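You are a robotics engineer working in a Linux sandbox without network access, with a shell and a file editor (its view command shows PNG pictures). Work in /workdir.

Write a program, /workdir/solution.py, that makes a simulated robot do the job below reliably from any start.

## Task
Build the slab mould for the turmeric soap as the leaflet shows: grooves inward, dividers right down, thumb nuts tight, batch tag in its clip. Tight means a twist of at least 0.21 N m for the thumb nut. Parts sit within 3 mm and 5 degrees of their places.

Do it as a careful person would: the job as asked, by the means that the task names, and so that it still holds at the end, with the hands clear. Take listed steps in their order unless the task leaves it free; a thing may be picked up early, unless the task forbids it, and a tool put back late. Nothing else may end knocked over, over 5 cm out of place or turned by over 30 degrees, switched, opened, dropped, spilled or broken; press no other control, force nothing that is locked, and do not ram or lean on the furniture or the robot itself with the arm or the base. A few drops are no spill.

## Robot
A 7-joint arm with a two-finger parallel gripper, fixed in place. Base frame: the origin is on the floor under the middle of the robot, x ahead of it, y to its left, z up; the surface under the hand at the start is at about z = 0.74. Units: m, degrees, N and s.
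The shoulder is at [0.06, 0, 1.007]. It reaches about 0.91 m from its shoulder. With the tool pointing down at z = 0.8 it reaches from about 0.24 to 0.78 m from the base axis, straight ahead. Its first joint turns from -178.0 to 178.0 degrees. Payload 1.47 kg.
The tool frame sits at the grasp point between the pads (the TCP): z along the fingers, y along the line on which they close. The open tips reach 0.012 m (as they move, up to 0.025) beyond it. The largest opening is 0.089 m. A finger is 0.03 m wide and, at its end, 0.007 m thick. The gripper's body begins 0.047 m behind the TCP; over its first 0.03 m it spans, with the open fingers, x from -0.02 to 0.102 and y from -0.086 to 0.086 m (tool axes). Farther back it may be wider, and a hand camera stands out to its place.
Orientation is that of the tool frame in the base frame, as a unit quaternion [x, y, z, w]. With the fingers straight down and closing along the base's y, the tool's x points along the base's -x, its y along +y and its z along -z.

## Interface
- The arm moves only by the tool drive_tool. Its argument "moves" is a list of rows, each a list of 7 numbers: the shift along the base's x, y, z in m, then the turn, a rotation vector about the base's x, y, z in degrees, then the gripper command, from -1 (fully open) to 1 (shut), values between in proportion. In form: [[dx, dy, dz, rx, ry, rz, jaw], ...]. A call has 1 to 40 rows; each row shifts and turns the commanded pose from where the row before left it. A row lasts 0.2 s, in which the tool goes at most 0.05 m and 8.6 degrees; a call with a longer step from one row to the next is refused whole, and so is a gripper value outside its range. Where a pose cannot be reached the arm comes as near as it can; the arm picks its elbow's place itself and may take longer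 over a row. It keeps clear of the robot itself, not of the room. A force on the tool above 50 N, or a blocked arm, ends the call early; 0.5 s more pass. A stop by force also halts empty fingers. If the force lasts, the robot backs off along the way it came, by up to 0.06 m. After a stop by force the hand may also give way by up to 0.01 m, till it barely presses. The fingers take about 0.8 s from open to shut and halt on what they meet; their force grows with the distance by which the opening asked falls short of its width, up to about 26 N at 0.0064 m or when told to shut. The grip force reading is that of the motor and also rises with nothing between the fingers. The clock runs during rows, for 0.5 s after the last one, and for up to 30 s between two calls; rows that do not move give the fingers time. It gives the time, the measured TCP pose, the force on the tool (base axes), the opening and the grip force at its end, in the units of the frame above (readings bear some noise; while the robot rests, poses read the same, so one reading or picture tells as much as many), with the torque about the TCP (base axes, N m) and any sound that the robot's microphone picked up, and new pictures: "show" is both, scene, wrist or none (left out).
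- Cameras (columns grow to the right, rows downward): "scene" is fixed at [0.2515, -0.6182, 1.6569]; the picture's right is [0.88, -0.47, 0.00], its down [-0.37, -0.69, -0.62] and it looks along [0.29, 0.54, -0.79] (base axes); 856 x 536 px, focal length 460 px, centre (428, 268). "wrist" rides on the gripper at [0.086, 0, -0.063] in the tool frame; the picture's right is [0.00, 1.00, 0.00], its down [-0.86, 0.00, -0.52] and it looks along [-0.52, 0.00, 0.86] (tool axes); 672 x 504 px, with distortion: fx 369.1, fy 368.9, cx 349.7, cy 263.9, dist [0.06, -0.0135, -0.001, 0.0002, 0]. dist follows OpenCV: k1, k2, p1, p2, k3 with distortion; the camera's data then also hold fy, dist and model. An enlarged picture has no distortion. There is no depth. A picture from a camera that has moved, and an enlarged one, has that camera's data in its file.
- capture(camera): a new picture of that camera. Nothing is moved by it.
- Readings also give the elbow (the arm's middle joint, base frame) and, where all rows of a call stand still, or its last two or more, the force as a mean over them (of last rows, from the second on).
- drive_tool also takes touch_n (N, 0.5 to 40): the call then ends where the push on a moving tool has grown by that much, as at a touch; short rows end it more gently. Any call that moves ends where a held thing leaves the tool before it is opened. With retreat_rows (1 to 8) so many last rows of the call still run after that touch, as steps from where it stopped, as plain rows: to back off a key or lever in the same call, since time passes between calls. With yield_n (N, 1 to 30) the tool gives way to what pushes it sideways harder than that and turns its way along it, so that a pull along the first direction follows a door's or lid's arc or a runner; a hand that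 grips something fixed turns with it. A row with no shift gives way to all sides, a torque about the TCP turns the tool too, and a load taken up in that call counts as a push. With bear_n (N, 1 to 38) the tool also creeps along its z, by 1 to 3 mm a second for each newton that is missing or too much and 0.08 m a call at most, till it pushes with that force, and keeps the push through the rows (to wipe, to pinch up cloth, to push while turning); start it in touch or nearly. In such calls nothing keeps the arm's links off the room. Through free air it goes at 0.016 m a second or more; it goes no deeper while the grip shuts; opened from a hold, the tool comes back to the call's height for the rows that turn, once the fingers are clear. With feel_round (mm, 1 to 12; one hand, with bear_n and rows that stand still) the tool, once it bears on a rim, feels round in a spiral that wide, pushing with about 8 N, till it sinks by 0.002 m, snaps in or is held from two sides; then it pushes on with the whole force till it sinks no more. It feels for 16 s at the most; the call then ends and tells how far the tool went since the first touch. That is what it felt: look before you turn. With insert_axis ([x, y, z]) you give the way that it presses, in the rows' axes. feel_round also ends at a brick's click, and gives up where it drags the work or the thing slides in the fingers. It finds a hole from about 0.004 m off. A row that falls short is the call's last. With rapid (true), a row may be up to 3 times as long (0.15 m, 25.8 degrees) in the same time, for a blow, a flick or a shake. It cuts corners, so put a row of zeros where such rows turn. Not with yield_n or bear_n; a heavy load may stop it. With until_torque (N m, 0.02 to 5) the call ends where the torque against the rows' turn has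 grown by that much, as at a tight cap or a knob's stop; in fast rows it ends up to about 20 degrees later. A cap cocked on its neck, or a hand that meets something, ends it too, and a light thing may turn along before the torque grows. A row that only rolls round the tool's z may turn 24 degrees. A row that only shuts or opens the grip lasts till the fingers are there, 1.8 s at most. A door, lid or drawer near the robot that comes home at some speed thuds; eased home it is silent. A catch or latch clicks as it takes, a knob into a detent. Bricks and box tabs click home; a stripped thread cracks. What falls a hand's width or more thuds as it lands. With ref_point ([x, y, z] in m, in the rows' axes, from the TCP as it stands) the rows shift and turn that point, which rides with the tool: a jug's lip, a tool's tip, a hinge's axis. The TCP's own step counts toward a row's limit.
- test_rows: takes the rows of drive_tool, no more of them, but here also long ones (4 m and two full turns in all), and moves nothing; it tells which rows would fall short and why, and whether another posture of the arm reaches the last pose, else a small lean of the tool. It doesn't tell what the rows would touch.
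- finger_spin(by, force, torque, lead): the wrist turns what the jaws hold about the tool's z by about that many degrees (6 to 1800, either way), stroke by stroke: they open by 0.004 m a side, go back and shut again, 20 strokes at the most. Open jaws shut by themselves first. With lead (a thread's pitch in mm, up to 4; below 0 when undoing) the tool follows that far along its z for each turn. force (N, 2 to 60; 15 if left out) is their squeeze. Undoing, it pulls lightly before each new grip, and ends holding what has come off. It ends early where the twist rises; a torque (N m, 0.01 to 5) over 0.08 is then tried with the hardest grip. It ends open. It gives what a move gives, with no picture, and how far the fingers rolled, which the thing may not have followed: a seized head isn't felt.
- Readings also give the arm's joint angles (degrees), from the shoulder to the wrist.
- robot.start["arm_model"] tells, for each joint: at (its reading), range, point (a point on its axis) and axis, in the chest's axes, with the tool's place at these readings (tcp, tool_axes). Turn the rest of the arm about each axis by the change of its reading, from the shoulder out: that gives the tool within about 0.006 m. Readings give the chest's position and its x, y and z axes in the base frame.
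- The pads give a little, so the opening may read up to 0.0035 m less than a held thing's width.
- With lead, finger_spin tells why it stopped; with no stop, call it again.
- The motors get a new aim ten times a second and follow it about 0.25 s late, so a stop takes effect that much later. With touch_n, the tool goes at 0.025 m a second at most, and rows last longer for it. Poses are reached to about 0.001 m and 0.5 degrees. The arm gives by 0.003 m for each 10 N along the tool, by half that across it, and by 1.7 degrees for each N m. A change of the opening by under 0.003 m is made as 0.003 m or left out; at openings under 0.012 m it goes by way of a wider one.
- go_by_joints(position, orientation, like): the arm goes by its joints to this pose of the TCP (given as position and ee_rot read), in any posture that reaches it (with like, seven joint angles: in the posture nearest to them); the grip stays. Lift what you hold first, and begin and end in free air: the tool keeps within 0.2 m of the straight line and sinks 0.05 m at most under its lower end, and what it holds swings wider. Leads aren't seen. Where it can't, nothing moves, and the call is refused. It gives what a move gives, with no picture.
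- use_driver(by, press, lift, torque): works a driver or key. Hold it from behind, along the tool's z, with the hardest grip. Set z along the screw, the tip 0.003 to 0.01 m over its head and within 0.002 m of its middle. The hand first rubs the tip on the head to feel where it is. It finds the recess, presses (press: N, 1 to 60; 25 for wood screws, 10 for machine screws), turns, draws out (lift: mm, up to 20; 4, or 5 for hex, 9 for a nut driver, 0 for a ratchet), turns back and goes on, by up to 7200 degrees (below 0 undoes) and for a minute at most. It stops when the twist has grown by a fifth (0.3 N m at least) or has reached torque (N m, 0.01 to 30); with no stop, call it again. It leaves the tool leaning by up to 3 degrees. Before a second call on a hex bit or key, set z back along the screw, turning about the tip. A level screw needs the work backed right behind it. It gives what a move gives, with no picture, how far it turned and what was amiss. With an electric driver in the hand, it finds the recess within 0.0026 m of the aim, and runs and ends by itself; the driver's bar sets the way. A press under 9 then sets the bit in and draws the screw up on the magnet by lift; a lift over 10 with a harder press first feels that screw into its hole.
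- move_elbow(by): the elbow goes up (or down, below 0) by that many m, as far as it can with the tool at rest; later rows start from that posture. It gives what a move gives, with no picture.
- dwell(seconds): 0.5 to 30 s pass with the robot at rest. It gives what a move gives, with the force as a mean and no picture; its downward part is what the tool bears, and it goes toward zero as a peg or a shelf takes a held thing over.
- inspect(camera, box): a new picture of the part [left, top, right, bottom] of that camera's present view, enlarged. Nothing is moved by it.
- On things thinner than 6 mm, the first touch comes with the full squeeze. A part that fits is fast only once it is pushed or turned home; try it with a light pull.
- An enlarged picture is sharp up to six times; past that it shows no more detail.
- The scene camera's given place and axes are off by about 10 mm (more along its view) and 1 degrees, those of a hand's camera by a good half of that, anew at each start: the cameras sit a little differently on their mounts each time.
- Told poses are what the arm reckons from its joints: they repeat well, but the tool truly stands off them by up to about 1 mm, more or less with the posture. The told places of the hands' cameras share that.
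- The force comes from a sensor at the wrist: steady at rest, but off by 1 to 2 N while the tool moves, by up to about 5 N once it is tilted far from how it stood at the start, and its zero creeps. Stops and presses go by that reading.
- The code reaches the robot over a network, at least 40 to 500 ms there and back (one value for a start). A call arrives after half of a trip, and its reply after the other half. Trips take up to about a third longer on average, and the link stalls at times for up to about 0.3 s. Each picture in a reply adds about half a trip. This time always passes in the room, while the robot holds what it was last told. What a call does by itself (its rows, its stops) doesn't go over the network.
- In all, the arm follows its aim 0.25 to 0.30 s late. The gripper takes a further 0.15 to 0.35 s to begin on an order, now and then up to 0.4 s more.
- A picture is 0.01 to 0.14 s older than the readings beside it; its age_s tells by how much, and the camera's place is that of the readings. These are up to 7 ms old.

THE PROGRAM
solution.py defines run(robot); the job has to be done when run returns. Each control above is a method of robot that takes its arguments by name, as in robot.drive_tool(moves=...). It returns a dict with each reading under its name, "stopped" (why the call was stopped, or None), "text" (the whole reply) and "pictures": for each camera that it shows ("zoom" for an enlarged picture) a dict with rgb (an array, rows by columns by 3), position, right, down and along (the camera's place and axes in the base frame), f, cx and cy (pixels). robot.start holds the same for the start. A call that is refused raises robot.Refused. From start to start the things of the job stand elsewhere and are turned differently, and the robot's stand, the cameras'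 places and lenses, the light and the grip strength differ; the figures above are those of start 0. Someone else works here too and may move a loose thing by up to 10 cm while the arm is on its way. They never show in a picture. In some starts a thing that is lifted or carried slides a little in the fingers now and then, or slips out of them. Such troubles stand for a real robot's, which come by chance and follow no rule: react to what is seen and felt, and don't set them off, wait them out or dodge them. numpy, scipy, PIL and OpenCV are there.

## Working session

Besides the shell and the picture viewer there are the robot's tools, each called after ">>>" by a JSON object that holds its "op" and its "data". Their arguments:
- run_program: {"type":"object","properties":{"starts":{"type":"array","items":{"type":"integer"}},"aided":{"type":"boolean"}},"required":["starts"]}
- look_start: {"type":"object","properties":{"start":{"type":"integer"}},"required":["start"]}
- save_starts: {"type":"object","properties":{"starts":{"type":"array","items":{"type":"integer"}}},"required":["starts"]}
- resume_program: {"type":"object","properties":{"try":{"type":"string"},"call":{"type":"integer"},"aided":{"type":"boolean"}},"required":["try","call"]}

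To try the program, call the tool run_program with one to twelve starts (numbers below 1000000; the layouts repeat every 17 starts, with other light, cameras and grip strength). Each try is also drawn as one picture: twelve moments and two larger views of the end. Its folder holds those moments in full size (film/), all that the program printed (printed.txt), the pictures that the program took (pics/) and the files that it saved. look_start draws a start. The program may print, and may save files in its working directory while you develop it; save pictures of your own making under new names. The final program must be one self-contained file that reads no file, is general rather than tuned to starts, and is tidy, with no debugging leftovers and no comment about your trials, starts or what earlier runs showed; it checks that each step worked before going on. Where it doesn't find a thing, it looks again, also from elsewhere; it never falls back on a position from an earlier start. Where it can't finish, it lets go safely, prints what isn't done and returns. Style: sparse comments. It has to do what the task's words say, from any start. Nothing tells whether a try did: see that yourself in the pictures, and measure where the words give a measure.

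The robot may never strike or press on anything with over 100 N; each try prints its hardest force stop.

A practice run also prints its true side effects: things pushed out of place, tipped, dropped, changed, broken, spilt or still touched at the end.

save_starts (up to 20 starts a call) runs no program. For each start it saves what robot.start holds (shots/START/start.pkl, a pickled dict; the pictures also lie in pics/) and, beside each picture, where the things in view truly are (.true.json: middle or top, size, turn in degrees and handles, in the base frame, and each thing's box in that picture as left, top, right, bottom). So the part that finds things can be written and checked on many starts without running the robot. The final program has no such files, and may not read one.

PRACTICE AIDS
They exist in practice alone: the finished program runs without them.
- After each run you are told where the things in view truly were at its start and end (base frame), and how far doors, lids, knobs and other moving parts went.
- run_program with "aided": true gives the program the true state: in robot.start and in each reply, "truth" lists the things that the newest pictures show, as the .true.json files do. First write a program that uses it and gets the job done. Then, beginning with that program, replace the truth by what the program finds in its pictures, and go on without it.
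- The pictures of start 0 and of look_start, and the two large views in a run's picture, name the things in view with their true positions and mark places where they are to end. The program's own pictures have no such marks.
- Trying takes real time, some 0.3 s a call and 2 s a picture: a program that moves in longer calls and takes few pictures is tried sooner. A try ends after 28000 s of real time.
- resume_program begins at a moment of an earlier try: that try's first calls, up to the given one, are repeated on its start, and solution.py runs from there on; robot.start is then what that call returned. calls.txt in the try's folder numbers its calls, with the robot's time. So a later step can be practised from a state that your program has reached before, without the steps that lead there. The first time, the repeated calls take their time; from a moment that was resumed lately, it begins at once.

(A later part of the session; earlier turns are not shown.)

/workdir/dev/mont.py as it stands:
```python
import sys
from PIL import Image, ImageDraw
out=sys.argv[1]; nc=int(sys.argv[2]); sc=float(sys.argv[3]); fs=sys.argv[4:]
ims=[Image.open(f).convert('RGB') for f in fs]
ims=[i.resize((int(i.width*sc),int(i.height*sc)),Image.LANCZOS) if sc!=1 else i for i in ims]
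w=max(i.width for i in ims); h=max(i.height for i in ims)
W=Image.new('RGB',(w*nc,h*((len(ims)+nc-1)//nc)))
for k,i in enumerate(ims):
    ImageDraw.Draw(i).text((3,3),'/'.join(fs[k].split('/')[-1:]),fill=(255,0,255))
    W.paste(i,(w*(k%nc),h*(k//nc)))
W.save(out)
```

View /workdir/pics/m.png

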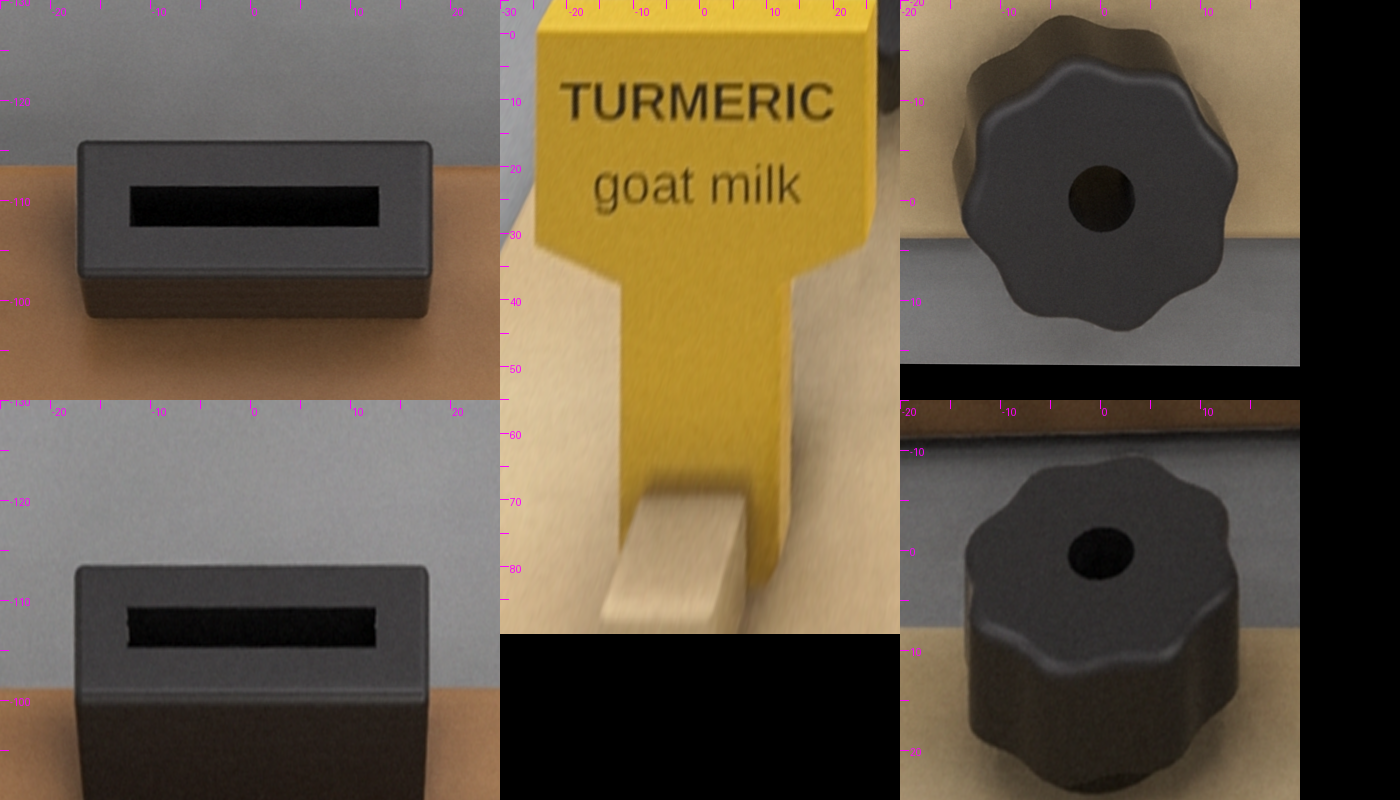

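View /workdir/pics/m2.png

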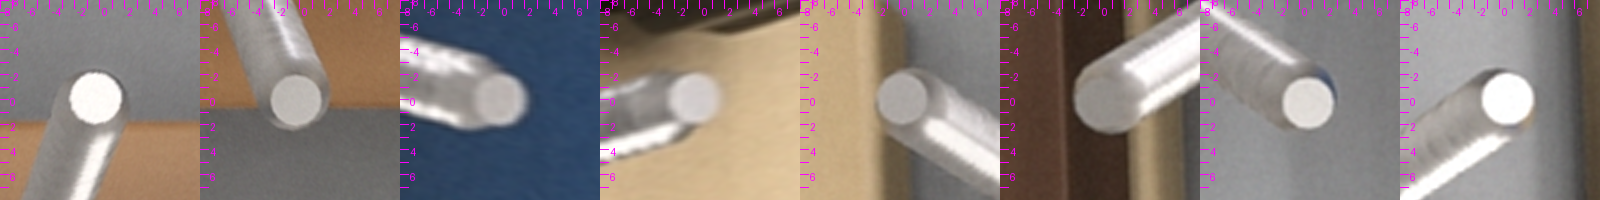

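```bash
cd /workdir; mkdir -p src
cat > src/a_base.py <<'EOF'
"""Builds the slab mould: finds every part with the hand camera, fits it to its place and checks it."""
import cv2
import numpy as np
from scipy.spatial.transform import Rotation

MM = 1e-3
DEG = np.pi / 180
EX, EY, EZ = np.eye(3)


class Trouble(Exception):
    """A step that cannot be finished."""


# ---------------------------------------------------------------- poses

def rot(axis, angle):
    return Rotation.from_rotvec(np.asarray(axis, float) * angle).as_matrix()


def pose(p=(0, 0, 0), R=None):
    T = np.eye(4)
    T[:3, 3] = p
    if R is not None:
        T[:3, :3] = R
    return T


def inv(T):
    return pose(-T[:3, :3].T @ T[:3, 3], T[:3, :3].T)


def apply(T, P):
    return np.asarray(P) @ T[:3, :3].T + T[:3, 3]


def shifted(T, d):
    return pose(T[:3, 3] + d, T[:3, :3])


def twist(d):
    return pose(d[:3], Rotation.from_rotvec(d[3:]).as_matrix())


def rotvec(R):
    return Rotation.from_matrix(R).as_rotvec()


def untwist(T):
    return np.r_[T[:3, 3], rotvec(T[:3, :3])]


def unit(v):
    return v / np.maximum(np.linalg.norm(v, axis=-1, keepdims=True), 1e-12)


def heading(v):
    return np.arctan2(v[1], v[0])


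def wrap(a):
    return (a + np.pi) % (2 * np.pi) - np.pi


def hand(yaw, pitch=0.0):
    """Fingers down, the camera's side toward yaw, and the fingers swung toward that side by pitch."""
    return rot(EZ, yaw) @ rot(EX, np.pi) @ rot(EY, pitch)


def jaw_for(opening):
    return float(np.clip(0.978 - opening / 0.0452, -1, 1))


def tip_reach(opening):
    """How far the fingertips stand beyond the TCP."""
    return np.interp(opening, [0, 0.02, 0.035, 0.05, 0.065, 0.089], [0.0248, 0.0248, 0.024, 0.0224, 0.0196, 0.012])

EOF
cat > src/b_arm.py <<'EOF'

# ---------------------------------------------------------------- arm

class Arm:
    STRETCH = 0.634

    def __init__(self, robot):
        self.robot = robot
        self.reply = robot.start
        self.jaw = -1.0
        self.aim = self.T
        model = robot.start["arm_model"]
        chest = pose(robot.start["chest position"], np.array(robot.start["chest axes"]).T)
        self.at = np.radians(model["at"])
        self.limits = np.radians(model["range"])
        self.points = apply(chest, model["point"])
        self.axes = unit(np.array(model["axis"]) @ chest[:3, :3].T)
        self.home = chest @ pose(model["tcp"], np.array(model["tool_axes"]).T)
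        self.shoulder = self.points[1]

    @property
    def T(self):
        return pose(self.reply["position"], Rotation.from_quat(self.reply["ee_rot"]).as_matrix())

    @property
    def force(self):
        return np.array(self.reply["wrist_force"])

    @property
    def opening(self):
        return self.reply["gripper_width"]

    def forward(self, q):
        T, J = np.eye(4), np.zeros((6, 7))
        for i in range(7):
            axis, point = T[:3, :3] @ self.axes[i], apply(T, self.points[i])
            J[:3, i], J[3:, i] = np.cross(point, axis), axis
            R = rot(self.axes[i], q[i] - self.at[i])
            T = T @ pose(self.points[i] - R @ self.points[i], R)
        T = T @ self.home
        J[:3] += np.cross(J[3:].T, T[:3, 3]).T
        return T, J

    def posture(self, T):
        """Joint angles for T with the elbow up."""
        q = np.array([self.bearing(T), 0.3, 0, 1.7, 0, 1.2, -self.swivel(T)])
        free = [0, 1, 3, 4, 5, 6]
        for _ in range(60):
            now, J = self.forward(q)
            e = np.r_[T[:3, 3] - now[:3, 3], rotvec(T[:3, :3] @ now[:3, :3].T)]
            J = J[:, free]
            q[free] += np.clip(J.T @ np.linalg.solve(J @ J.T + 1e-4 * np.eye(6), e), -0.25, 0.25)
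        return np.clip(q, self.limits[:, 0], self.limits[:, 1])

    def bearing(self, T):
        return heading(T[:3, 3] - self.shoulder)

    def swivel(self, T):
        """Turn of the hand from the middle of the wrist's range."""
        return wrap(heading(T[:3, 1]) + np.pi / 2 - self.bearing(T))

    def stretch(self, T):
        """Distance from shoulder to wrist that T needs."""
        d = T[:3, 3] - 0.247 * T[:3, 2] - self.shoulder
        along = d @ T[:3, 2]
        return np.hypot(np.linalg.norm(d - along * T[:3, 2]) - 0.076, along)

    def reaches(self, T):
        return 0.2 < self.stretch(T) < self.STRETCH and abs(self.swivel(T)) < 150 * DEG

    def drive(self, poses, **options):
        """One row for each pose. Returns why it stopped, or None."""
        for first in range(0, len(poses), 40):
            path = [self.aim] + list(poses[first:first + 40])
            rows = [[*(b[:3, 3] - a[:3, 3]), *np.degrees(rotvec(b[:3, :3] @ a[:3, :3].T)), self.jaw]
                    for a, b in zip(path, path[1:])]
            self.reply = self.robot.drive_tool(moves=np.round(rows, 6).tolist(), **options)
            self.aim = path[-1]
            if self.reply["stopped"]:
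                here = self.T
                spans = [(a, b) for a, b in zip(path, path[1:])]
                near = [self.between(a, b, s) for a, b in spans for s in np.linspace(0, 1, 11)]
                self.aim = min(near, key=lambda T: np.linalg.norm(untwist(inv(here) @ T) * [1, 1, 1, .1, .1, .1]))
                return self.reply["stopped"]
        return None

    @staticmethod
    def between(a, b, s):
        R = Rotation.from_rotvec(s * rotvec(b[:3, :3] @ a[:3, :3].T)).as_matrix() @ a[:3, :3]
        return pose(a[:3, 3] + s * (b[:3, 3] - a[:3, 3]), R)

    def line(self, a, b, step=0.04, turn=8 * DEG):
        """Poses from a to b, turning the way that keeps the wrist in its range."""
        yaw = self.swivel(b) - self.swivel(a) + wrap(self.bearing(b) - self.bearing(a))
        back = pose(b[:3, 3], rot(EZ, -yaw) @ b[:3, :3])
        angle = np.hypot(yaw, np.linalg.norm(rotvec(back[:3, :3] @ a[:3, :3].T)))
        n = int(max(1, np.ceil(np.linalg.norm(b[:3, 3] - a[:3, 3]) / step), np.ceil(angle / turn)))
        poses = []
        for s in np.arange(1, n + 1) / n:
            T = self.between(a, back, s)
            poses.append(pose(T[:3, 3], rot(EZ, s * yaw) @ T[:3, :3]))
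        return poses

    def move(self, *goals, step=0.04, turn=8 * DEG, rest=0, **options):
        poses = [self.aim]
        for goal in goals:
            poses += self.line(poses[-1], goal, step, turn)
        return self.drive(poses[1:] + [poses[-1]] * rest, **options)

    def swing(self, T):
        """Through free air by the joints, which also sets the posture."""
        self.reply = self.robot.go_by_joints(position=T[:3, 3].tolist(),
                                             orientation=Rotation.from_matrix(T[:3, :3]).as_quat().tolist(),
                                             like=np.degrees(self.posture(T)).tolist())
        self.aim = T

    def grip(self, opening):
        self.jaw = 1.0 if opening <= 0 else jaw_for(opening)
        return self.drive([self.aim] * 3)

    def wait(self, seconds=0.6):
        self.reply = self.robot.dwell(seconds=seconds)

EOF
cat > dev/e4.py <<'EOF'
import pickle
CAM = pose([0.087, 0, -0.0627], np.array([[0, 1, 0], [-0.8561, 0, -0.5168], [-0.5168, 0, 0.8561]]).T)
def aimed(arm, eye, target, yaw):
    eye = np.array(eye, float)
    for _ in range(60):
        along = unit(np.array(target) - eye)
        right = rot(EZ, yaw) @ -EY
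        right = unit(right - (right @ along) * along)
        T = pose(eye, np.array([right, np.cross(along, right), along]).T) @ inv(CAM)
        if arm.stretch(T) < 0.62: break
        eye[:2] -= 0.01 * unit(eye[:2] - arm.shoulder[:2])
    return T
def run(robot):
    arm = Arm(robot); shots = []
    def shot(name):
        z = robot.inspect(camera='wrist', box=[0, 0, 672, 504])
        tr = z.get('truth'); z = z['pictures']['zoom']
        z.update(name=name, T=arm.T, w=arm.opening, truth=tr); shots.append(z)
        print(name, arm.reply['time_s'], np.round(untwist(inv(arm.aim) @ arm.T) * [1e3,1e3,1e3,57,57,57], 1), arm.reply['joint angles'], arm.reply['stopped'])
    b = [t for t in robot.start['truth'] if t['name'] == 'mould base'][0]
    B = pose([*b['centre'][:2], 0.76], rot(EZ, b['yaw'] * DEG))
    for i, az in enumerate([-35, 10, 55]):
        T = pose(arm.shoulder * [1, 1, 0] + rot(EZ, az * DEG) @ [0.36, 0, 1.15], hand(az * DEG, 40 * DEG))
        arm.swing(T) if i == 0 else arm.move(T, rest=2)
        shot('h%d' % i)
    fwd = heading(B[:3, 1])
    for i, x in enumerate([-0.48, -0.33, -0.2]):
        t = apply(B, [x * 0.5 - 0.18, 0, 0.02]); e = apply(B, [x, -0.04, 0.36])
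        arm.move(aimed(arm, e, t, fwd), rest=2); shot('l%d' % i)
    for i, (e, yaw) in enumerate([((0, 0, 0.22), 90), ((0.15, -0.1, 0.36), 80), ((0, 0.1, 0.3), 0), ((-0.12, -0.1, 0.25), -85), ((0, -0.05, 0.42), -90)]):
        arm.move(aimed(arm, apply(B, e), B[:3, 3], fwd + yaw * DEG), rest=2); shot('c%d' % i)
    for i, x in enumerate([0.2, 0.33, 0.48]):
        t = apply(B, [x * 0.5 + 0.17, 0, 0.02]); e = apply(B, [x, -0.02, 0.36])
        arm.move(aimed(arm, e, t, fwd), rest=2); shot('r%d' % i)
    pickle.dump(shots, open('shots.pkl', 'wb'))
EOF
cat src/a_base.py src/b_arm.py dev/e4.py > solution.py; python3 -c "
import pickle,sys
sys.path.insert(0,'.')
from solution import *
class Rb: pass
r=Rb(); r.start=pickle.load(open('shots/0/start.pkl','rb'))
a=Arm(r)
T=pose([0.4,-0.2,1.15],hand(-0.5,0.7)); q=a.posture(T); print(np.degrees(q), untwist(inv(T)@a.forward(q)[0]), a.stretch(T), a.swivel(T))
T=pose([0.5,0.2,0.9],hand(2.0,0.3)); q=a.posture(T); print(np.degrees(q), untwist(inv(T)@a.forward(q)[0]), a.stretch(T), a.swivel(T))
"
```

```text
[-31.09621705 -45.32653575   0.         141.5687004    2.31407536
  43.70419113  -3.57027028] [-2.22044605e-16  1.45716772e-16  3.33066907e-16 -1.00081992e-16
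 -9.50325725e-17 -2.02878994e-16] 0.3340018708665571 0.0314530729167255
[  17.63167839    8.48839938    0.          118.79811552   20.56873349
   56.62712845 -108.97457175] [-3.33066907e-16 -1.11022302e-16 -1.11022302e-16  6.62227273e-17
  4.82643789e-17  1.53750454e-16] 0.43351745222152765 1.5731389700268297
```

>>> {"op": "run_program", "data": {"starts": [0,2,3,4,7,9,11,14,15], "aided": true}}

```text
start 0: the program crashed; ended at 0 s after 1 calls; force stops 0; side effects: none; picture: runs/005_start0/film.png
truly, at the start (base frame, m): mould base middle [0.553, 0.003, 0.786], turned -89.0 degrees; short mould wall middle [0.647, -0.406, 0.773], turned -6.0 degrees; long divider middle [0.585, 0.344, 0.773], turned 0.0 degrees; clamp bar middle [0.585, 0.262, 0.754], turned -90.0 degrees; long mould wall middle [0.591, 0.536, 0.765], turned -17.0 degrees; long mould wall middle [0.585, 0.388, 0.773], turned 180.0 degrees; long divider middle [0.585, 0.306, 0.773], turned 0.0 degrees; clamp bar middle [0.585, 0.214, 0.754], turned -90.0 degrees; short mould wall middle [0.642, -0.452, 0.773], turned -6.0 degrees; cross divider middle [0.663, -0.24, 0.773], turned -6.0 degrees; cross divider middle [0.659, -0.281, 0.773], turned -6.0 degrees; cross divider middle [0.655, -0.322, 0.773], turned -6.0 degrees; batch tag middle [0.478, -0.436, 0.789], turned -6.0 degrees; cross divider middle [0.651, -0.362, 0.773], turned -6.0 degrees; thumb nut middle [0.528, -0.214, 0.756], turned -118.0 degrees; thumb nut middle [0.444, -0.253, 0.756], turned -143.0 degrees
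truly, at the end (base frame, m): mould base middle [0.553, 0.003, 0.786], turned -89.0 degrees; short mould wall middle [0.647, -0.406, 0.773], turned -6.0 degrees; long divider middle [0.585, 0.344, 0.773], turned 0.0 degrees; clamp bar middle [0.585, 0.262, 0.754], turned -90.0 degrees; long mould wall middle [0.591, 0.536, 0.765], turned -17.0 degrees; long mould wall middle [0.585, 0.388, 0.773], turned 180.0 degrees; long divider middle [0.585, 0.306, 0.773], turned 0.0 degrees; clamp bar middle [0.585, 0.214, 0.754], turned -90.0 degrees; short mould wall middle [0.642, -0.452, 0.773], turned -6.0 degrees; cross divider middle [0.663, -0.24, 0.773], turned -6.0 degrees; cross divider middle [0.659, -0.281, 0.773], turned -6.0 degrees; cross divider middle [0.655, -0.322, 0.773], turned -6.0 degrees; batch tag middle [0.478, -0.436, 0.789], turned -6.0 degrees; cross divider middle [0.651, -0.362, 0.773], turned -6.0 degrees; thumb nut middle [0.528, -0.214, 0.756], turned -118.0 degrees; thumb nut middle [0.444, -0.253, 0.756], turned -143.0 degrees
Traceback (most recent call last):
  File "solution.py", line 224, in run
    arm.swing(T) if i == 0 else arm.move(T, rest=2)
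    ~~~~~~~~~^^^
  File "solution.py", line 189, in swing
    self.reply = self.robot.go_by_joints(position=T[:3, 3].tolist(),
                 ~~~~~~~~~~~~~~~~~~~~~~~^^^^^^^^^^^^^^^^^^^^^^^^^^^^
Refused: it found no way there; nothing moved

start 2: the program crashed; ended at 0 s after 1 calls; force stops 0; side effects: none; picture: runs/005_start2/film.png
truly, at the start (base frame, m): mould base middle [0.554, -0.002, 0.786], turned -87.0 degrees; short mould wall middle [0.606, -0.394, 0.773], turned 2.0 degrees; long divider middle [0.527, 0.357, 0.773], turned 1.0 degrees; clamp bar middle [0.529, 0.275, 0.754], turned -89.0 degrees; long mould wall middle [0.546, 0.522, 0.77], turned -21.0 degrees; long mould wall middle [0.39, 0.22, 0.773], turned -90.0 degrees; long divider middle [0.528, 0.319, 0.773], turned 1.0 degrees; clamp bar middle [0.53, 0.227, 0.754], turned -89.0 degrees; short mould wall middle [0.608, -0.44, 0.773], turned 2.0 degrees; cross divider middle [0.601, -0.227, 0.773], turned 2.0 degrees; cross divider middle [0.602, -0.268, 0.773], turned 2.0 degrees; cross divider middle [0.604, -0.309, 0.773], turned 2.0 degrees; batch tag middle [0.443, -0.446, 0.789], turned 2.0 degrees; cross divider middle [0.605, -0.35, 0.773], turned 2.0 degrees; thumb nut middle [0.466, -0.232, 0.756], turned -88.0 degrees; thumb nut middle [0.371, -0.262, 0.751], turned 113.0 degrees
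truly, at the end (base frame, m): mould base middle [0.554, -0.002, 0.786], turned -87.0 degrees; short mould wall middle [0.606, -0.394, 0.773], turned 2.0 degrees; long divider middle [0.527, 0.357, 0.773], turned 1.0 degrees; clamp bar middle [0.529, 0.275, 0.754], turned -89.0 degrees; long mould wall middle [0.546, 0.522, 0.77], turned -21.0 degrees; long mould wall middle [0.39, 0.22, 0.773], turned -90.0 degrees; long divider middle [0.528, 0.319, 0.773], turned 1.0 degrees; clamp bar middle [0.53, 0.227, 0.754], turned -89.0 degrees; short mould wall middle [0.608, -0.44, 0.773], turned 2.0 degrees; cross divider middle [0.601, -0.227, 0.773], turned 2.0 degrees; cross divider middle [0.602, -0.268, 0.773], turned 2.0 degrees; cross divider middle [0.604, -0.309, 0.773], turned 2.0 degrees; batch tag middle [0.443, -0.446, 0.789], turned 2.0 degrees; cross divider middle [0.605, -0.35, 0.773], turned 2.0 degrees; thumb nut middle [0.466, -0.232, 0.756], turned -88.0 degrees; thumb nut middle [0.371, -0.262, 0.751], turned 113.0 degrees
Traceback (most recent call last):
  File "solution.py", line 224, in run
    arm.swing(T) if i == 0 else arm.move(T, rest=2)
    ~~~~~~~~~^^^
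  File "solution.py", line 189, in swing
    self.reply = self.robot.go_by_joints(position=T[:3, 3].tolist(),
                 ~~~~~~~~~~~~~~~~~~~~~~~^^^^^^^^^^^^^^^^^^^^^^^^^^^^
Refused: it found no way there; nothing moved

start 3: the program crashed; ended at 0 s after 1 calls; force stops 0; side effects: none; picture: runs/005_start3/film.png
truly, at the start (base frame, m): mould base middle [0.609, 0.105, 0.786], turned -89.0 degrees; short mould wall middle [0.658, -0.265, 0.773], turned 0.0 degrees; long divider middle [0.586, 0.454, 0.773], turned -7.0 degrees; clamp bar middle [0.576, 0.373, 0.754], turned -97.0 degrees; long mould wall middle [0.542, 0.574, 0.773], turned 160.0 degrees; long mould wall middle [0.592, 0.498, 0.773], turned 173.0 degrees; long divider middle [0.581, 0.416, 0.773], turned -7.0 degrees; clamp bar middle [0.57, 0.325, 0.754], turned -97.0 degrees; short mould wall middle [0.658, -0.311, 0.773], turned 0.0 degrees; cross divider middle [0.658, -0.098, 0.773], turned 0.0 degrees; cross divider middle [0.658, -0.139, 0.773], turned 0.0 degrees; cross divider middle [0.658, -0.18, 0.773], turned 0.0 degrees; batch tag middle [0.493, -0.31, 0.789], turned 0.0 degrees; cross divider middle [0.658, -0.221, 0.773], turned 0.0 degrees; thumb nut middle [0.523, -0.098, 0.756], turned -90.0 degrees; thumb nut middle [0.452, -0.123, 0.756], turned 150.0 degrees
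truly, at the end (base frame, m): mould base middle [0.609, 0.105, 0.786], turned -89.0 degrees; short mould wall middle [0.658, -0.265, 0.773], turned 0.0 degrees; long divider middle [0.586, 0.454, 0.773], turned -7.0 degrees; clamp bar middle [0.576, 0.373, 0.754], turned -97.0 degrees; long mould wall middle [0.542, 0.574, 0.773], turned 160.0 degrees; long mould wall middle [0.592, 0.498, 0.773], turned 173.0 degrees; long divider middle [0.581, 0.416, 0.773], turned -7.0 degrees; clamp bar middle [0.57, 0.325, 0.754], turned -97.0 degrees; short mould wall middle [0.658, -0.311, 0.773], turned 0.0 degrees; cross divider middle [0.658, -0.098, 0.773], turned 0.0 degrees; cross divider middle [0.658, -0.139, 0.773], turned 0.0 degrees; cross divider middle [0.658, -0.18, 0.773], turned 0.0 degrees; batch tag middle [0.493, -0.31, 0.789], turned 0.0 degrees; cross divider middle [0.658, -0.221, 0.773], turned 0.0 degrees; thumb nut middle [0.523, -0.098, 0.756], turned -90.0 degrees; thumb nut middle [0.452, -0.123, 0.756], turned 150.0 degrees
Traceback (most recent call last):
  File "solution.py", line 224, in run
    arm.swing(T) if i == 0 else arm.move(T, rest=2)
    ~~~~~~~~~^^^
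  File "solution.py", line 189, in swing
    self.reply = self.robot.go_by_joints(position=T[:3, 3].tolist(),
                 ~~~~~~~~~~~~~~~~~~~~~~~^^^^^^^^^^^^^^^^^^^^^^^^^^^^
Refused: it found no way there; nothing moved

start 4: the program crashed; ended at 0 s after 1 calls; force stops 0; side effects: none; picture: runs/005_start4/film.png
truly, at the start (base frame, m): mould base middle [0.578, -0.003, 0.786], turned -93.0 degrees; short mould wall middle [0.648, -0.394, 0.773], turned -2.0 degrees; long divider middle [0.564, 0.369, 0.773], turned 0.0 degrees; clamp bar middle [0.564, 0.287, 0.754], turned -90.0 degrees; long mould wall middle [0.564, 0.463, 0.773], turned -180.0 degrees; long mould wall middle [0.606, 0.525, 0.749], turned 178.0 degrees; long divider middle [0.564, 0.331, 0.773], turned 0.0 degrees; clamp bar middle [0.564, 0.239, 0.754], turned -90.0 degrees; short mould wall middle [0.646, -0.44, 0.773], turned -2.0 degrees; cross divider middle [0.655, -0.228, 0.773], turned -2.0 degrees; cross divider middle [0.653, -0.269, 0.773], turned -2.0 degrees; cross divider middle [0.651, -0.31, 0.773], turned -2.0 degrees; batch tag middle [0.481, -0.433, 0.789], turned -2.0 degrees; cross divider middle [0.65, -0.351, 0.773], turned -2.0 degrees; thumb nut middle [0.539, -0.231, 0.756], turned -27.0 degrees; thumb nut middle [0.473, -0.272, 0.756], turned -92.0 degrees
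truly, at the end (base frame, m): mould base middle [0.578, -0.003, 0.786], turned -93.0 degrees; short mould wall middle [0.648, -0.394, 0.773], turned -2.0 degrees; long divider middle [0.564, 0.369, 0.773], turned 0.0 degrees; clamp bar middle [0.564, 0.287, 0.754], turned -90.0 degrees; long mould wall middle [0.564, 0.463, 0.773], turned -180.0 degrees; long mould wall middle [0.606, 0.525, 0.749], turned 178.0 degrees; long divider middle [0.564, 0.331, 0.773], turned 0.0 degrees; clamp bar middle [0.564, 0.239, 0.754], turned -90.0 degrees; short mould wall middle [0.646, -0.44, 0.773], turned -2.0 degrees; cross divider middle [0.655, -0.228, 0.773], turned -2.0 degrees; cross divider middle [0.653, -0.269, 0.773], turned -2.0 degrees; cross divider middle [0.651, -0.31, 0.773], turned -2.0 degrees; batch tag middle [0.481, -0.433, 0.789], turned -2.0 degrees; cross divider middle [0.65, -0.351, 0.773], turned -2.0 degrees; thumb nut middle [0.539, -0.231, 0.756], turned -27.0 degrees; thumb nut middle [0.473, -0.272, 0.756], turned -92.0 degrees
Traceback (most recent call last):
  File "solution.py", line 224, in run
    arm.swing(T) if i == 0 else arm.move(T, rest=2)
    ~~~~~~~~~^^^
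  File "solution.py", line 189, in swing
    self.reply = self.robot.go_by_joints(position=T[:3, 3].tolist(),
                 ~~~~~~~~~~~~~~~~~~~~~~~^^^^^^^^^^^^^^^^^^^^^^^^^^^^
Refused: it found no way there; nothing moved

start 7: the program crashed; ended at 0 s after 1 calls; force stops 0; side effects: none; picture: runs/005_start7/film.png
truly, at the start (base frame, m): mould base middle [0.403, 0.351, 0.786], turned -47.0 degrees; short mould wall middle [0.724, 0.103, 0.773], turned 42.0 degrees; long divider middle [0.17, 0.586, 0.773], turned 45.0 degrees; clamp bar middle [0.228, 0.528, 0.754], turned -45.0 degrees; long mould wall middle [0.077, 0.763, 0.765], turned -123.0 degrees; long mould wall middle [0.139, 0.617, 0.773], turned -135.0 degrees; long divider middle [0.197, 0.559, 0.773], turned 45.0 degrees; clamp bar middle [0.262, 0.494, 0.754], turned -45.0 degrees; short mould wall middle [0.755, 0.068, 0.773], turned 42.0 degrees; cross divider middle [0.613, 0.227, 0.773], turned 42.0 degrees; cross divider middle [0.64, 0.197, 0.773], turned 42.0 degrees; cross divider middle [0.668, 0.166, 0.773], turned 42.0 degrees; batch tag middle [0.631, -0.041, 0.789], turned 42.0 degrees; cross divider middle [0.695, 0.135, 0.773], turned 42.0 degrees; thumb nut middle [0.512, 0.138, 0.756], turned -48.0 degrees; thumb nut middle [0.534, 0.089, 0.756], turned 115.0 degrees
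truly, at the end (base frame, m): mould base middle [0.403, 0.351, 0.786], turned -47.0 degrees; short mould wall middle [0.724, 0.103, 0.773], turned 42.0 degrees; long divider middle [0.17, 0.586, 0.773], turned 45.0 degrees; clamp bar middle [0.228, 0.528, 0.754], turned -45.0 degrees; long mould wall middle [0.077, 0.763, 0.765], turned -123.0 degrees; long mould wall middle [0.139, 0.617, 0.773], turned -135.0 degrees; long divider middle [0.197, 0.559, 0.773], turned 45.0 degrees; clamp bar middle [0.262, 0.494, 0.754], turned -45.0 degrees; short mould wall middle [0.755, 0.068, 0.773], turned 42.0 degrees; cross divider middle [0.613, 0.227, 0.773], turned 42.0 degrees; cross divider middle [0.64, 0.197, 0.773], turned 42.0 degrees; cross divider middle [0.668, 0.166, 0.773], turned 42.0 degrees; batch tag middle [0.631, -0.041, 0.789], turned 42.0 degrees; cross divider middle [0.695, 0.135, 0.773], turned 42.0 degrees; thumb nut middle [0.512, 0.138, 0.756], turned -48.0 degrees; thumb nut middle [0.534, 0.089, 0.756], turned 115.0 degrees
Traceback (most recent call last):
  File "solution.py", line 224, in run
    arm.swing(T) if i == 0 else arm.move(T, rest=2)
    ~~~~~~~~~^^^
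  File "solution.py", line 189, in swing
    self.reply = self.robot.go_by_joints(position=T[:3, 3].tolist(),
                 ~~~~~~~~~~~~~~~~~~~~~~~^^^^^^^^^^^^^^^^^^^^^^^^^^^^
Refused: it found no way there; nothing moved

start 9: the program crashed; ended at 1 s after 1 calls; force stops 0; side effects: none; picture: runs/005_start9/film.png
truly, at the start (base frame, m): mould base middle [0.572, -0.05, 0.786], turned -88.0 degrees; short mould wall middle [0.657, -0.445, 0.773], turned 1.0 degrees; long divider middle [0.585, 0.294, 0.773], turned 0.0 degrees; clamp bar middle [0.522, 0.208, 0.754], turned 81.0 degrees; long mould wall middle [0.585, 0.388, 0.773], turned 180.0 degrees; long mould wall middle [0.585, 0.338, 0.773], turned 180.0 degrees; long divider middle [0.585, 0.256, 0.773], turned 0.0 degrees; clamp bar middle [0.599, 0.492, 0.746], turned 105.0 degrees; short mould wall middle [0.657, -0.491, 0.773], turned 1.0 degrees; cross divider middle [0.653, -0.278, 0.773], turned 1.0 degrees; cross divider middle [0.654, -0.319, 0.773], turned 1.0 degrees; cross divider middle [0.655, -0.36, 0.773], turned 1.0 degrees; batch tag middle [0.492, -0.494, 0.789], turned 1.0 degrees; cross divider middle [0.656, -0.401, 0.773], turned 1.0 degrees; thumb nut middle [0.518, -0.281, 0.756], turned -89.0 degrees; thumb nut middle [0.398, -0.292, 0.748], turned -107.0 degrees
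truly, at the end (base frame, m): mould base middle [0.572, -0.05, 0.786], turned -88.0 degrees; short mould wall middle [0.657, -0.445, 0.773], turned 1.0 degrees; long divider middle [0.585, 0.294, 0.773], turned 0.0 degrees; clamp bar middle [0.522, 0.208, 0.754], turned 81.0 degrees; long mould wall middle [0.585, 0.388, 0.773], turned 180.0 degrees; long mould wall middle [0.585, 0.338, 0.773], turned 180.0 degrees; long divider middle [0.585, 0.256, 0.773], turned 0.0 degrees; clamp bar middle [0.599, 0.492, 0.746], turned 105.0 degrees; short mould wall middle [0.657, -0.491, 0.773], turned 1.0 degrees; cross divider middle [0.653, -0.278, 0.773], turned 1.0 degrees; cross divider middle [0.654, -0.319, 0.773], turned 1.0 degrees; cross divider middle [0.655, -0.36, 0.773], turned 1.0 degrees; batch tag middle [0.492, -0.494, 0.789], turned 1.0 degrees; cross divider middle [0.656, -0.401, 0.773], turned 1.0 degrees; thumb nut middle [0.518, -0.281, 0.756], turned -89.0 degrees; thumb nut middle [0.398, -0.292, 0.748], turned -107.0 degrees
Traceback (most recent call last):
  File "solution.py", line 224, in run
    arm.swing(T) if i == 0 else arm.move(T, rest=2)
    ~~~~~~~~~^^^
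  File "solution.py", line 189, in swing
    self.reply = self.robot.go_by_joints(position=T[:3, 3].tolist(),
                 ~~~~~~~~~~~~~~~~~~~~~~~^^^^^^^^^^^^^^^^^^^^^^^^^^^^
Refused: it found no way there; nothing moved

start 11: the program crashed; ended at 0 s after 1 calls; force stops 0; side effects: none; picture: runs/005_start11/film.png
truly, at the start (base frame, m): mould base middle [0.583, 0.11, 0.786], turned -88.0 degrees; short mould wall middle [0.661, -0.284, 0.773], turned -1.0 degrees; long divider middle [0.592, 0.459, 0.773], turned 0.0 degrees; clamp bar middle [0.592, 0.377, 0.754], turned -90.0 degrees; long mould wall middle [0.616, 0.617, 0.749], turned 1.0 degrees; long mould wall middle [0.592, 0.503, 0.773], turned -180.0 degrees; long divider middle [0.592, 0.421, 0.773], turned 0.0 degrees; clamp bar middle [0.593, 0.329, 0.754], turned -90.0 degrees; short mould wall middle [0.66, -0.33, 0.773], turned -1.0 degrees; cross divider middle [0.665, -0.117, 0.773], turned -1.0 degrees; cross divider middle [0.664, -0.158, 0.773], turned -1.0 degrees; cross divider middle [0.663, -0.199, 0.773], turned -1.0 degrees; batch tag middle [0.495, -0.325, 0.789], turned -1.0 degrees; cross divider middle [0.662, -0.24, 0.773], turned -1.0 degrees; thumb nut middle [0.53, -0.113, 0.756], turned -91.0 degrees; thumb nut middle [0.416, -0.132, 0.748], turned -158.0 degrees
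truly, at the end (base frame, m): mould base middle [0.583, 0.11, 0.786], turned -88.0 degrees; short mould wall middle [0.661, -0.284, 0.773], turned -1.0 degrees; long divider middle [0.592, 0.459, 0.773], turned 0.0 degrees; clamp bar middle [0.592, 0.377, 0.754], turned -90.0 degrees; long mould wall middle [0.616, 0.617, 0.749], turned 1.0 degrees; long mould wall middle [0.592, 0.503, 0.773], turned -180.0 degrees; long divider middle [0.592, 0.421, 0.773], turned 0.0 degrees; clamp bar middle [0.593, 0.329, 0.754], turned -90.0 degrees; short mould wall middle [0.66, -0.33, 0.773], turned -1.0 degrees; cross divider middle [0.665, -0.117, 0.773], turned -1.0 degrees; cross divider middle [0.664, -0.158, 0.773], turned -1.0 degrees; cross divider middle [0.663, -0.199, 0.773], turned -1.0 degrees; batch tag middle [0.495, -0.325, 0.789], turned -1.0 degrees; cross divider middle [0.662, -0.24, 0.773], turned -1.0 degrees; thumb nut middle [0.53, -0.113, 0.756], turned -91.0 degrees; thumb nut middle [0.416, -0.132, 0.748], turned -158.0 degrees
Traceback (most recent call last):
  File "solution.py", line 224, in run
    arm.swing(T) if i == 0 else arm.move(T, rest=2)
    ~~~~~~~~~^^^
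  File "solution.py", line 189, in swing
    self.reply = self.robot.go_by_joints(position=T[:3, 3].tolist(),
                 ~~~~~~~~~~~~~~~~~~~~~~~^^^^^^^^^^^^^^^^^^^^^^^^^^^^
Refused: it found no way there; nothing moved

start 14: the program crashed; ended at 1 s after 1 calls; force stops 0; side effects: none; picture: runs/005_start14/film.png
truly, at the start (base frame, m): mould base middle [0.582, 0.154, 0.786], turned -89.0 degrees; short mould wall middle [0.656, -0.232, 0.773], turned 3.0 degrees; long divider middle [0.592, 0.52, 0.773], turned 0.0 degrees; clamp bar middle [0.592, 0.438, 0.754], turned -90.0 degrees; long mould wall middle [0.592, 0.614, 0.773], turned 180.0 degrees; long mould wall middle [0.592, 0.564, 0.773], turned 180.0 degrees; long divider middle [0.592, 0.482, 0.773], turned 0.0 degrees; clamp bar middle [0.592, 0.39, 0.754], turned -90.0 degrees; short mould wall middle [0.659, -0.278, 0.773], turned 3.0 degrees; cross divider middle [0.648, -0.065, 0.773], turned 3.0 degrees; cross divider middle [0.65, -0.106, 0.773], turned 3.0 degrees; cross divider middle [0.652, -0.147, 0.773], turned 3.0 degrees; batch tag middle [0.494, -0.286, 0.789], turned 3.0 degrees; cross divider middle [0.654, -0.188, 0.773], turned 3.0 degrees; thumb nut middle [0.464, -0.056, 0.756], turned -91.0 degrees; thumb nut middle [0.411, -0.1, 0.748], turned 44.0 degrees
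truly, at the end (base frame, m): mould base middle [0.582, 0.154, 0.786], turned -89.0 degrees; short mould wall middle [0.656, -0.232, 0.773], turned 3.0 degrees; long divider middle [0.592, 0.52, 0.773], turned 0.0 degrees; clamp bar middle [0.592, 0.438, 0.754], turned -90.0 degrees; long mould wall middle [0.592, 0.614, 0.773], turned 180.0 degrees; long mould wall middle [0.592, 0.564, 0.773], turned 180.0 degrees; long divider middle [0.592, 0.482, 0.773], turned 0.0 degrees; clamp bar middle [0.592, 0.39, 0.754], turned -90.0 degrees; short mould wall middle [0.659, -0.278, 0.773], turned 3.0 degrees; cross divider middle [0.648, -0.065, 0.773], turned 3.0 degrees; cross divider middle [0.65, -0.106, 0.773], turned 3.0 degrees; cross divider middle [0.652, -0.147, 0.773], turned 3.0 degrees; batch tag middle [0.494, -0.286, 0.789], turned 3.0 degrees; cross divider middle [0.654, -0.188, 0.773], turned 3.0 degrees; thumb nut middle [0.464, -0.056, 0.756], turned -91.0 degrees; thumb nut middle [0.411, -0.1, 0.748], turned 44.0 degrees
Traceback (most recent call last):
  File "solution.py", line 224, in run
    arm.swing(T) if i == 0 else arm.move(T, rest=2)
    ~~~~~~~~~^^^
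  File "solution.py", line 189, in swing
    self.reply = self.robot.go_by_joints(position=T[:3, 3].tolist(),
                 ~~~~~~~~~~~~~~~~~~~~~~~^^^^^^^^^^^^^^^^^^^^^^^^^^^^
Refused: it found no way there; nothing moved

start 15: the program crashed; ended at 0 s after 1 calls; force stops 0; side effects: none; picture: runs/005_start15/film.png
truly, at the start (base frame, m): mould base middle [0.523, 0.161, 0.786], turned -93.0 degrees; short mould wall middle [0.599, -0.239, 0.773], turned -2.0 degrees; long divider middle [0.542, 0.519, 0.773], turned 0.0 degrees; clamp bar middle [0.542, 0.437, 0.754], turned -90.0 degrees; long mould wall middle [0.542, 0.563, 0.773], turned 180.0 degrees; long divider middle [0.542, 0.481, 0.773], turned 0.0 degrees; clamp bar middle [0.542, 0.389, 0.754], turned -90.0 degrees; short mould wall middle [0.598, -0.285, 0.773], turned -2.0 degrees; cross divider middle [0.605, -0.073, 0.773], turned -2.0 degrees; cross divider middle [0.604, -0.114, 0.773], turned -2.0 degrees; cross divider middle [0.602, -0.155, 0.773], turned -2.0 degrees; batch tag middle [0.433, -0.279, 0.789], turned -2.0 degrees; cross divider middle [0.601, -0.196, 0.773], turned -2.0 degrees; thumb nut middle [0.47, -0.068, 0.756], turned -92.0 degrees; thumb nut middle [0.365, -0.086, 0.748], turned -14.0 degrees; thumb nut middle [0.482, -0.186, 0.756], turned -5.0 degrees
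truly, at the end (base frame, m): mould base middle [0.523, 0.161, 0.786], turned -93.0 degrees; short mould wall middle [0.599, -0.239, 0.773], turned -2.0 degrees; long divider middle [0.542, 0.519, 0.773], turned 0.0 degrees; clamp bar middle [0.542, 0.437, 0.754], turned -90.0 degrees; long mould wall middle [0.542, 0.563, 0.773], turned 180.0 degrees; long divider middle [0.542, 0.481, 0.773], turned 0.0 degrees; clamp bar middle [0.542, 0.389, 0.754], turned -90.0 degrees; short mould wall middle [0.598, -0.285, 0.773], turned -2.0 degrees; cross divider middle [0.605, -0.073, 0.773], turned -2.0 degrees; cross divider middle [0.604, -0.114, 0.773], turned -2.0 degrees; cross divider middle [0.602, -0.155, 0.773], turned -2.0 degrees; batch tag middle [0.433, -0.279, 0.789], turned -2.0 degrees; cross divider middle [0.601, -0.196, 0.773], turned -2.0 degrees; thumb nut middle [0.47, -0.068, 0.756], turned -92.0 degrees; thumb nut middle [0.365, -0.086, 0.748], turned -14.0 degrees; thumb nut middle [0.482, -0.186, 0.756], turned -5.0 degrees
Traceback (most recent call last):
  File "solution.py", line 224, in run
    arm.swing(T) if i == 0 else arm.move(T, rest=2)
    ~~~~~~~~~^^^
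  File "solution.py", line 189, in swing
    self.reply = self.robot.go_by_joints(position=T[:3, 3].tolist(),
                 ~~~~~~~~~~~~~~~~~~~~~~~^^^^^^^^^^^^^^^^^^^^^^^^^^^^
Refused: it found no way there; nothing moved
```

```bash
cd /workdir; python3 - <<'EOF'
import re
s=open('src/b_arm.py').read()
a=s.index('    def swing'); b=s.index('    def grip')
s=s[:a]+'''    def unwind(self):
        """Turns the wrist to the middle of its range."""
        last = -np.radians(self.reply["joint angles"][6])
        turn = -(last + wrap(self.swivel(self.aim) - last))
        n = int(abs(turn) / (8 * DEG)) + 1
        self.drive([pose(self.aim[:3, 3], rot(EZ, turn * k / n) @ self.aim[:3, :3]) for k in range(1, n + 1)])

    def elbow_up(self):
        """Brings the arm back to its upright posture where it has drifted from it."""
        if abs(self.reply["joint angles"][2]) < 35:
            return
        try:
            self.reply = self.robot.go_by_joints(position=self.aim[:3, 3].tolist(),
                                                 orientation=Rotation.from_matrix(self.aim[:3, :3]).as_quat().tolist(),
                                                 like=np.degrees(self.posture(self.aim)).tolist())
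        except self.robot.Refused:
            pass

'''+s[b:]
open('src/b_arm.py','w').write(s)
s=open('dev/e4.py').read()
s=s.replace("arm.swing(T) if i == 0 else arm.move(T, rest=2)","arm.move(T, rest=2)").replace("    for i, az in","    arm.move(shifted(arm.aim, [0, 0, 1.1 - arm.aim[2, 3]])); arm.unwind(); print(arm.reply['joint angles']); arm.elbow_up(); print(arm.reply['joint angles'])\n    for i, az in")
s=s.replace("[0.36, 0, 1.15]","[0.42, 0, 1.15]")
open('dev/e4.py','w').write(s)
EOF
cat src/a_base.py src/b_arm.py dev/e4.py > solution.py
```

```text
(no output)
```

>>> {"op": "run_program", "data": {"starts": [14], "aided": true}}

```text
start 14: the program ran to its end; ended at 59 s after 30 calls; force stops 0; side effects: none; picture: runs/006_start14/film.png
truly, at the start (base frame, m): mould base middle [0.582, 0.154, 0.786], turned -89.0 degrees; short mould wall middle [0.656, -0.232, 0.773], turned 3.0 degrees; long divider middle [0.592, 0.52, 0.773], turned 0.0 degrees; clamp bar middle [0.592, 0.438, 0.754], turned -90.0 degrees; long mould wall middle [0.592, 0.614, 0.773], turned 180.0 degrees; long mould wall middle [0.592, 0.564, 0.773], turned 180.0 degrees; long divider middle [0.592, 0.482, 0.773], turned 0.0 degrees; clamp bar middle [0.592, 0.39, 0.754], turned -90.0 degrees; short mould wall middle [0.659, -0.278, 0.773], turned 3.0 degrees; cross divider middle [0.648, -0.065, 0.773], turned 3.0 degrees; cross divider middle [0.65, -0.106, 0.773], turned 3.0 degrees; cross divider middle [0.652, -0.147, 0.773], turned 3.0 degrees; batch tag middle [0.494, -0.286, 0.789], turned 3.0 degrees; cross divider middle [0.654, -0.188, 0.773], turned 3.0 degrees; thumb nut middle [0.464, -0.056, 0.756], turned -91.0 degrees;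 thumb nut middle [0.411, -0.1, 0.748], turned 44.0 degrees
truly, at the end (base frame, m): mould base middle [0.582, 0.154, 0.786], turned -89.0 degrees; short mould wall middle [0.656, -0.232, 0.773], turned 3.0 degrees; long divider middle [0.592, 0.52, 0.773], turned 0.0 degrees; clamp bar middle [0.592, 0.438, 0.754], turned -90.0 degrees; long mould wall middle [0.592, 0.614, 0.773], turned 180.0 degrees; long mould wall middle [0.592, 0.564, 0.773], turned 180.0 degrees; long divider middle [0.592, 0.482, 0.773], turned 0.0 degrees; clamp bar middle [0.592, 0.39, 0.754], turned -90.0 degrees; short mould wall middle [0.659, -0.278, 0.773], turned 3.0 degrees; cross divider middle [0.648, -0.065, 0.773], turned 3.0 degrees; cross divider middle [0.65, -0.106, 0.773], turned 3.0 degrees; cross divider middle [0.652, -0.147, 0.773], turned 3.0 degrees; batch tag middle [0.494, -0.286, 0.789], turned 3.0 degrees; cross divider middle [0.654, -0.188, 0.773], turned 3.0 degrees; thumb nut middle [0.464, -0.056, 0.756], turned -91.0 degrees; thumb nut middle [0.411, -0.1, 0.748], turned 44.0 degrees
[25.7, -28.7, 2.0, 122.0, 1.2, 86.8, -1.2]
[25.7, -28.7, 2.0, 122.0, 1.2, 86.8, -1.2]
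h0 9.8 [-0.8 -0.3 -0.  -0.1 -0.1  0. ] [-10.1, -42.3, -18.4, 137.6, -23.8, 44.7, 17.9] None
h1 13.8 [-0.4 -1.   0.2 -0.   0.1  0.1] [19.5, -40.3, -7.1, 138.7, -9.2, 41.4, 7.2] None
h2 17.8 [ 0.3 -0.6  0.7 -0.1 -0.1 -0. ] [49.8, -39.7, 4.1, 138.4, 5.0, 41.4, -3.6] None
l0 21.8 [-0.1  0.   0.1  0.3  0.1  0. ] [49.6, 45.4, 29.6, 58.4, -63.7, 76.1, 81.9] None
l1 24.7 [-0.7  0.1  0.2 -0.1  0.3 -0.2] [27.6, 22.6, 33.6, 93.3, -54.1, 54.4, 83.9] None
l2 27.6 [-0.8 -0.3  0.1  0.1 -0.1  0.1] [10.6, 0.0, 31.4, 122.8, -37.3, 24.3, 73.7] None
c0 32.1 [ 0.9 -0.2  0.6 -0.1  0.2 -0. ] [-3.2, 18.4, 4.8, 111.8, 37.0, 55.7, -112.5] None
c1 35.4 [ 0.6 -0.5  0.2 -0.1 -0.1  0.1] [-19.6, -6.0, -5.4, 128.9, 58.3, 76.0, -131.8] None
c2 39.9 [ 0.7  0.1  0.3 -0.3  0.1  0.3] [-21.1, 13.6, 41.4, 105.3, -16.3, 53.2, 26.4] None
c3 44.6 [ 0.3 -0.3 -0.3  0.2  0.2  0.1] [29.5, 39.5, 31.1, 89.5, -63.4, 104.4, 159.4] None
c4 47.7 [ 0.4 -1.3 -1.4 -0.1 -0.1  0.1] [8.0, 20.3, 36.0, 78.3, -39.0, 101.6, 132.8] None
r0 52.3 [ 1.1  0.4  0.6 -0.2 -0.1  0. ] [-2.6, -21.7, -4.9, 144.2, -18.1, 22.5, 3.0] None
r1 55.1 [ 1.7  0.1  0.7 -0.2 -0.2  0.3] [11.5, -16.8, -33.8, 136.1, 8.1, 26.3, -30.9] None
r2 58.1 [ 1.4  0.2 -0.6 -0.  -0.1  0.1] [14.1, 8.7, -60.5, 110.6, 48.7, 57.2, -67.6] None
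```

```bash
cd /workdir/runs/006_start14; python3 ../../dev/mont.py ../../pics/m.png 5 0.45 pics/*zoom.png
```

```text
(no output)
```

View /workdir/pics/m.png

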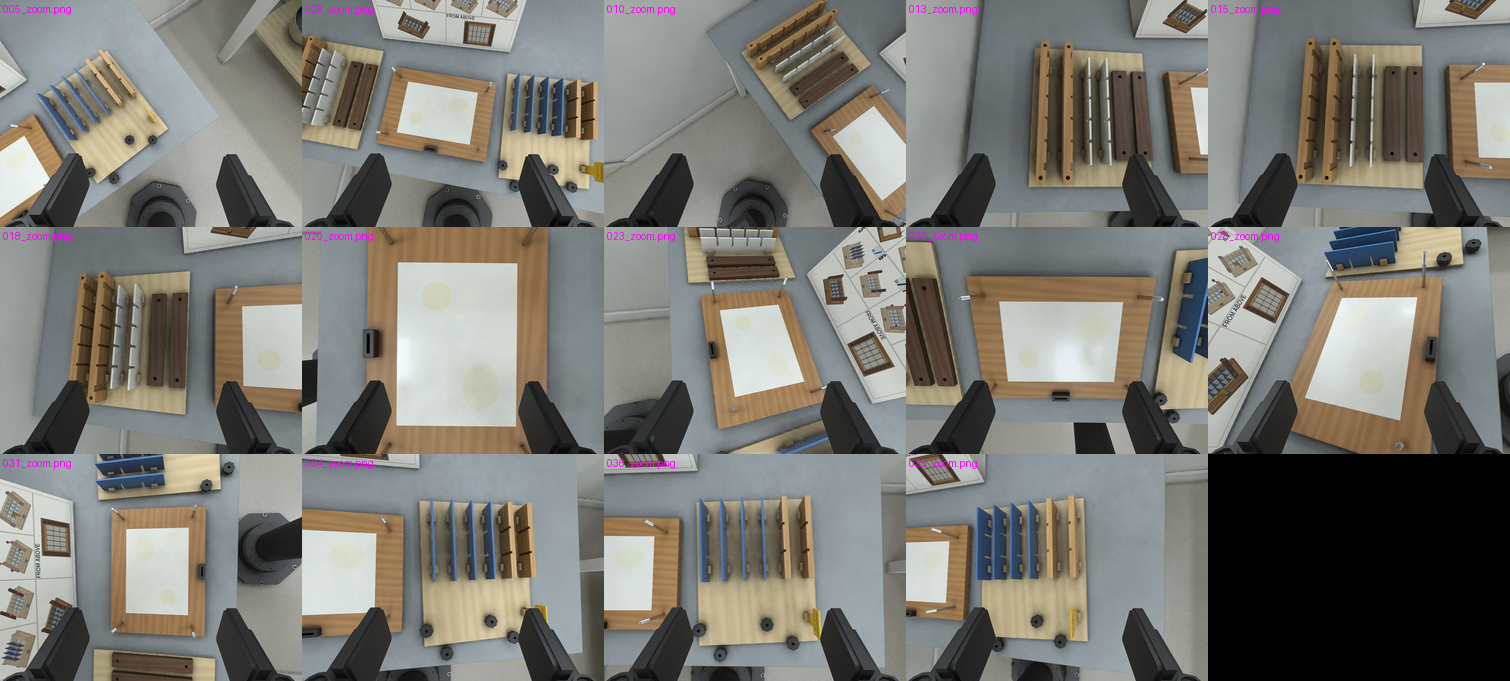

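```bash
cd /workdir; python3 - <<'EOF'
s=open('dev/e4.py').read()
s=s.replace("        print(name,","        0 and print(name,").replace("print(arm.reply['joint angles']); ","").replace("; print(arm.reply['joint angles'])","").replace("shots = []","shots = []; arm.jaw = jaw_for(0.005)")
s=s.replace("        arm.move(aimed(","        arm.elbow_up(); arm.move(aimed(")
open('dev/e4.py','w').write(s)
EOF
cat src/a_base.py src/b_arm.py dev/e4.py > solution.py; python3 -m py_compile solution.py
```

```text
(no output)
```

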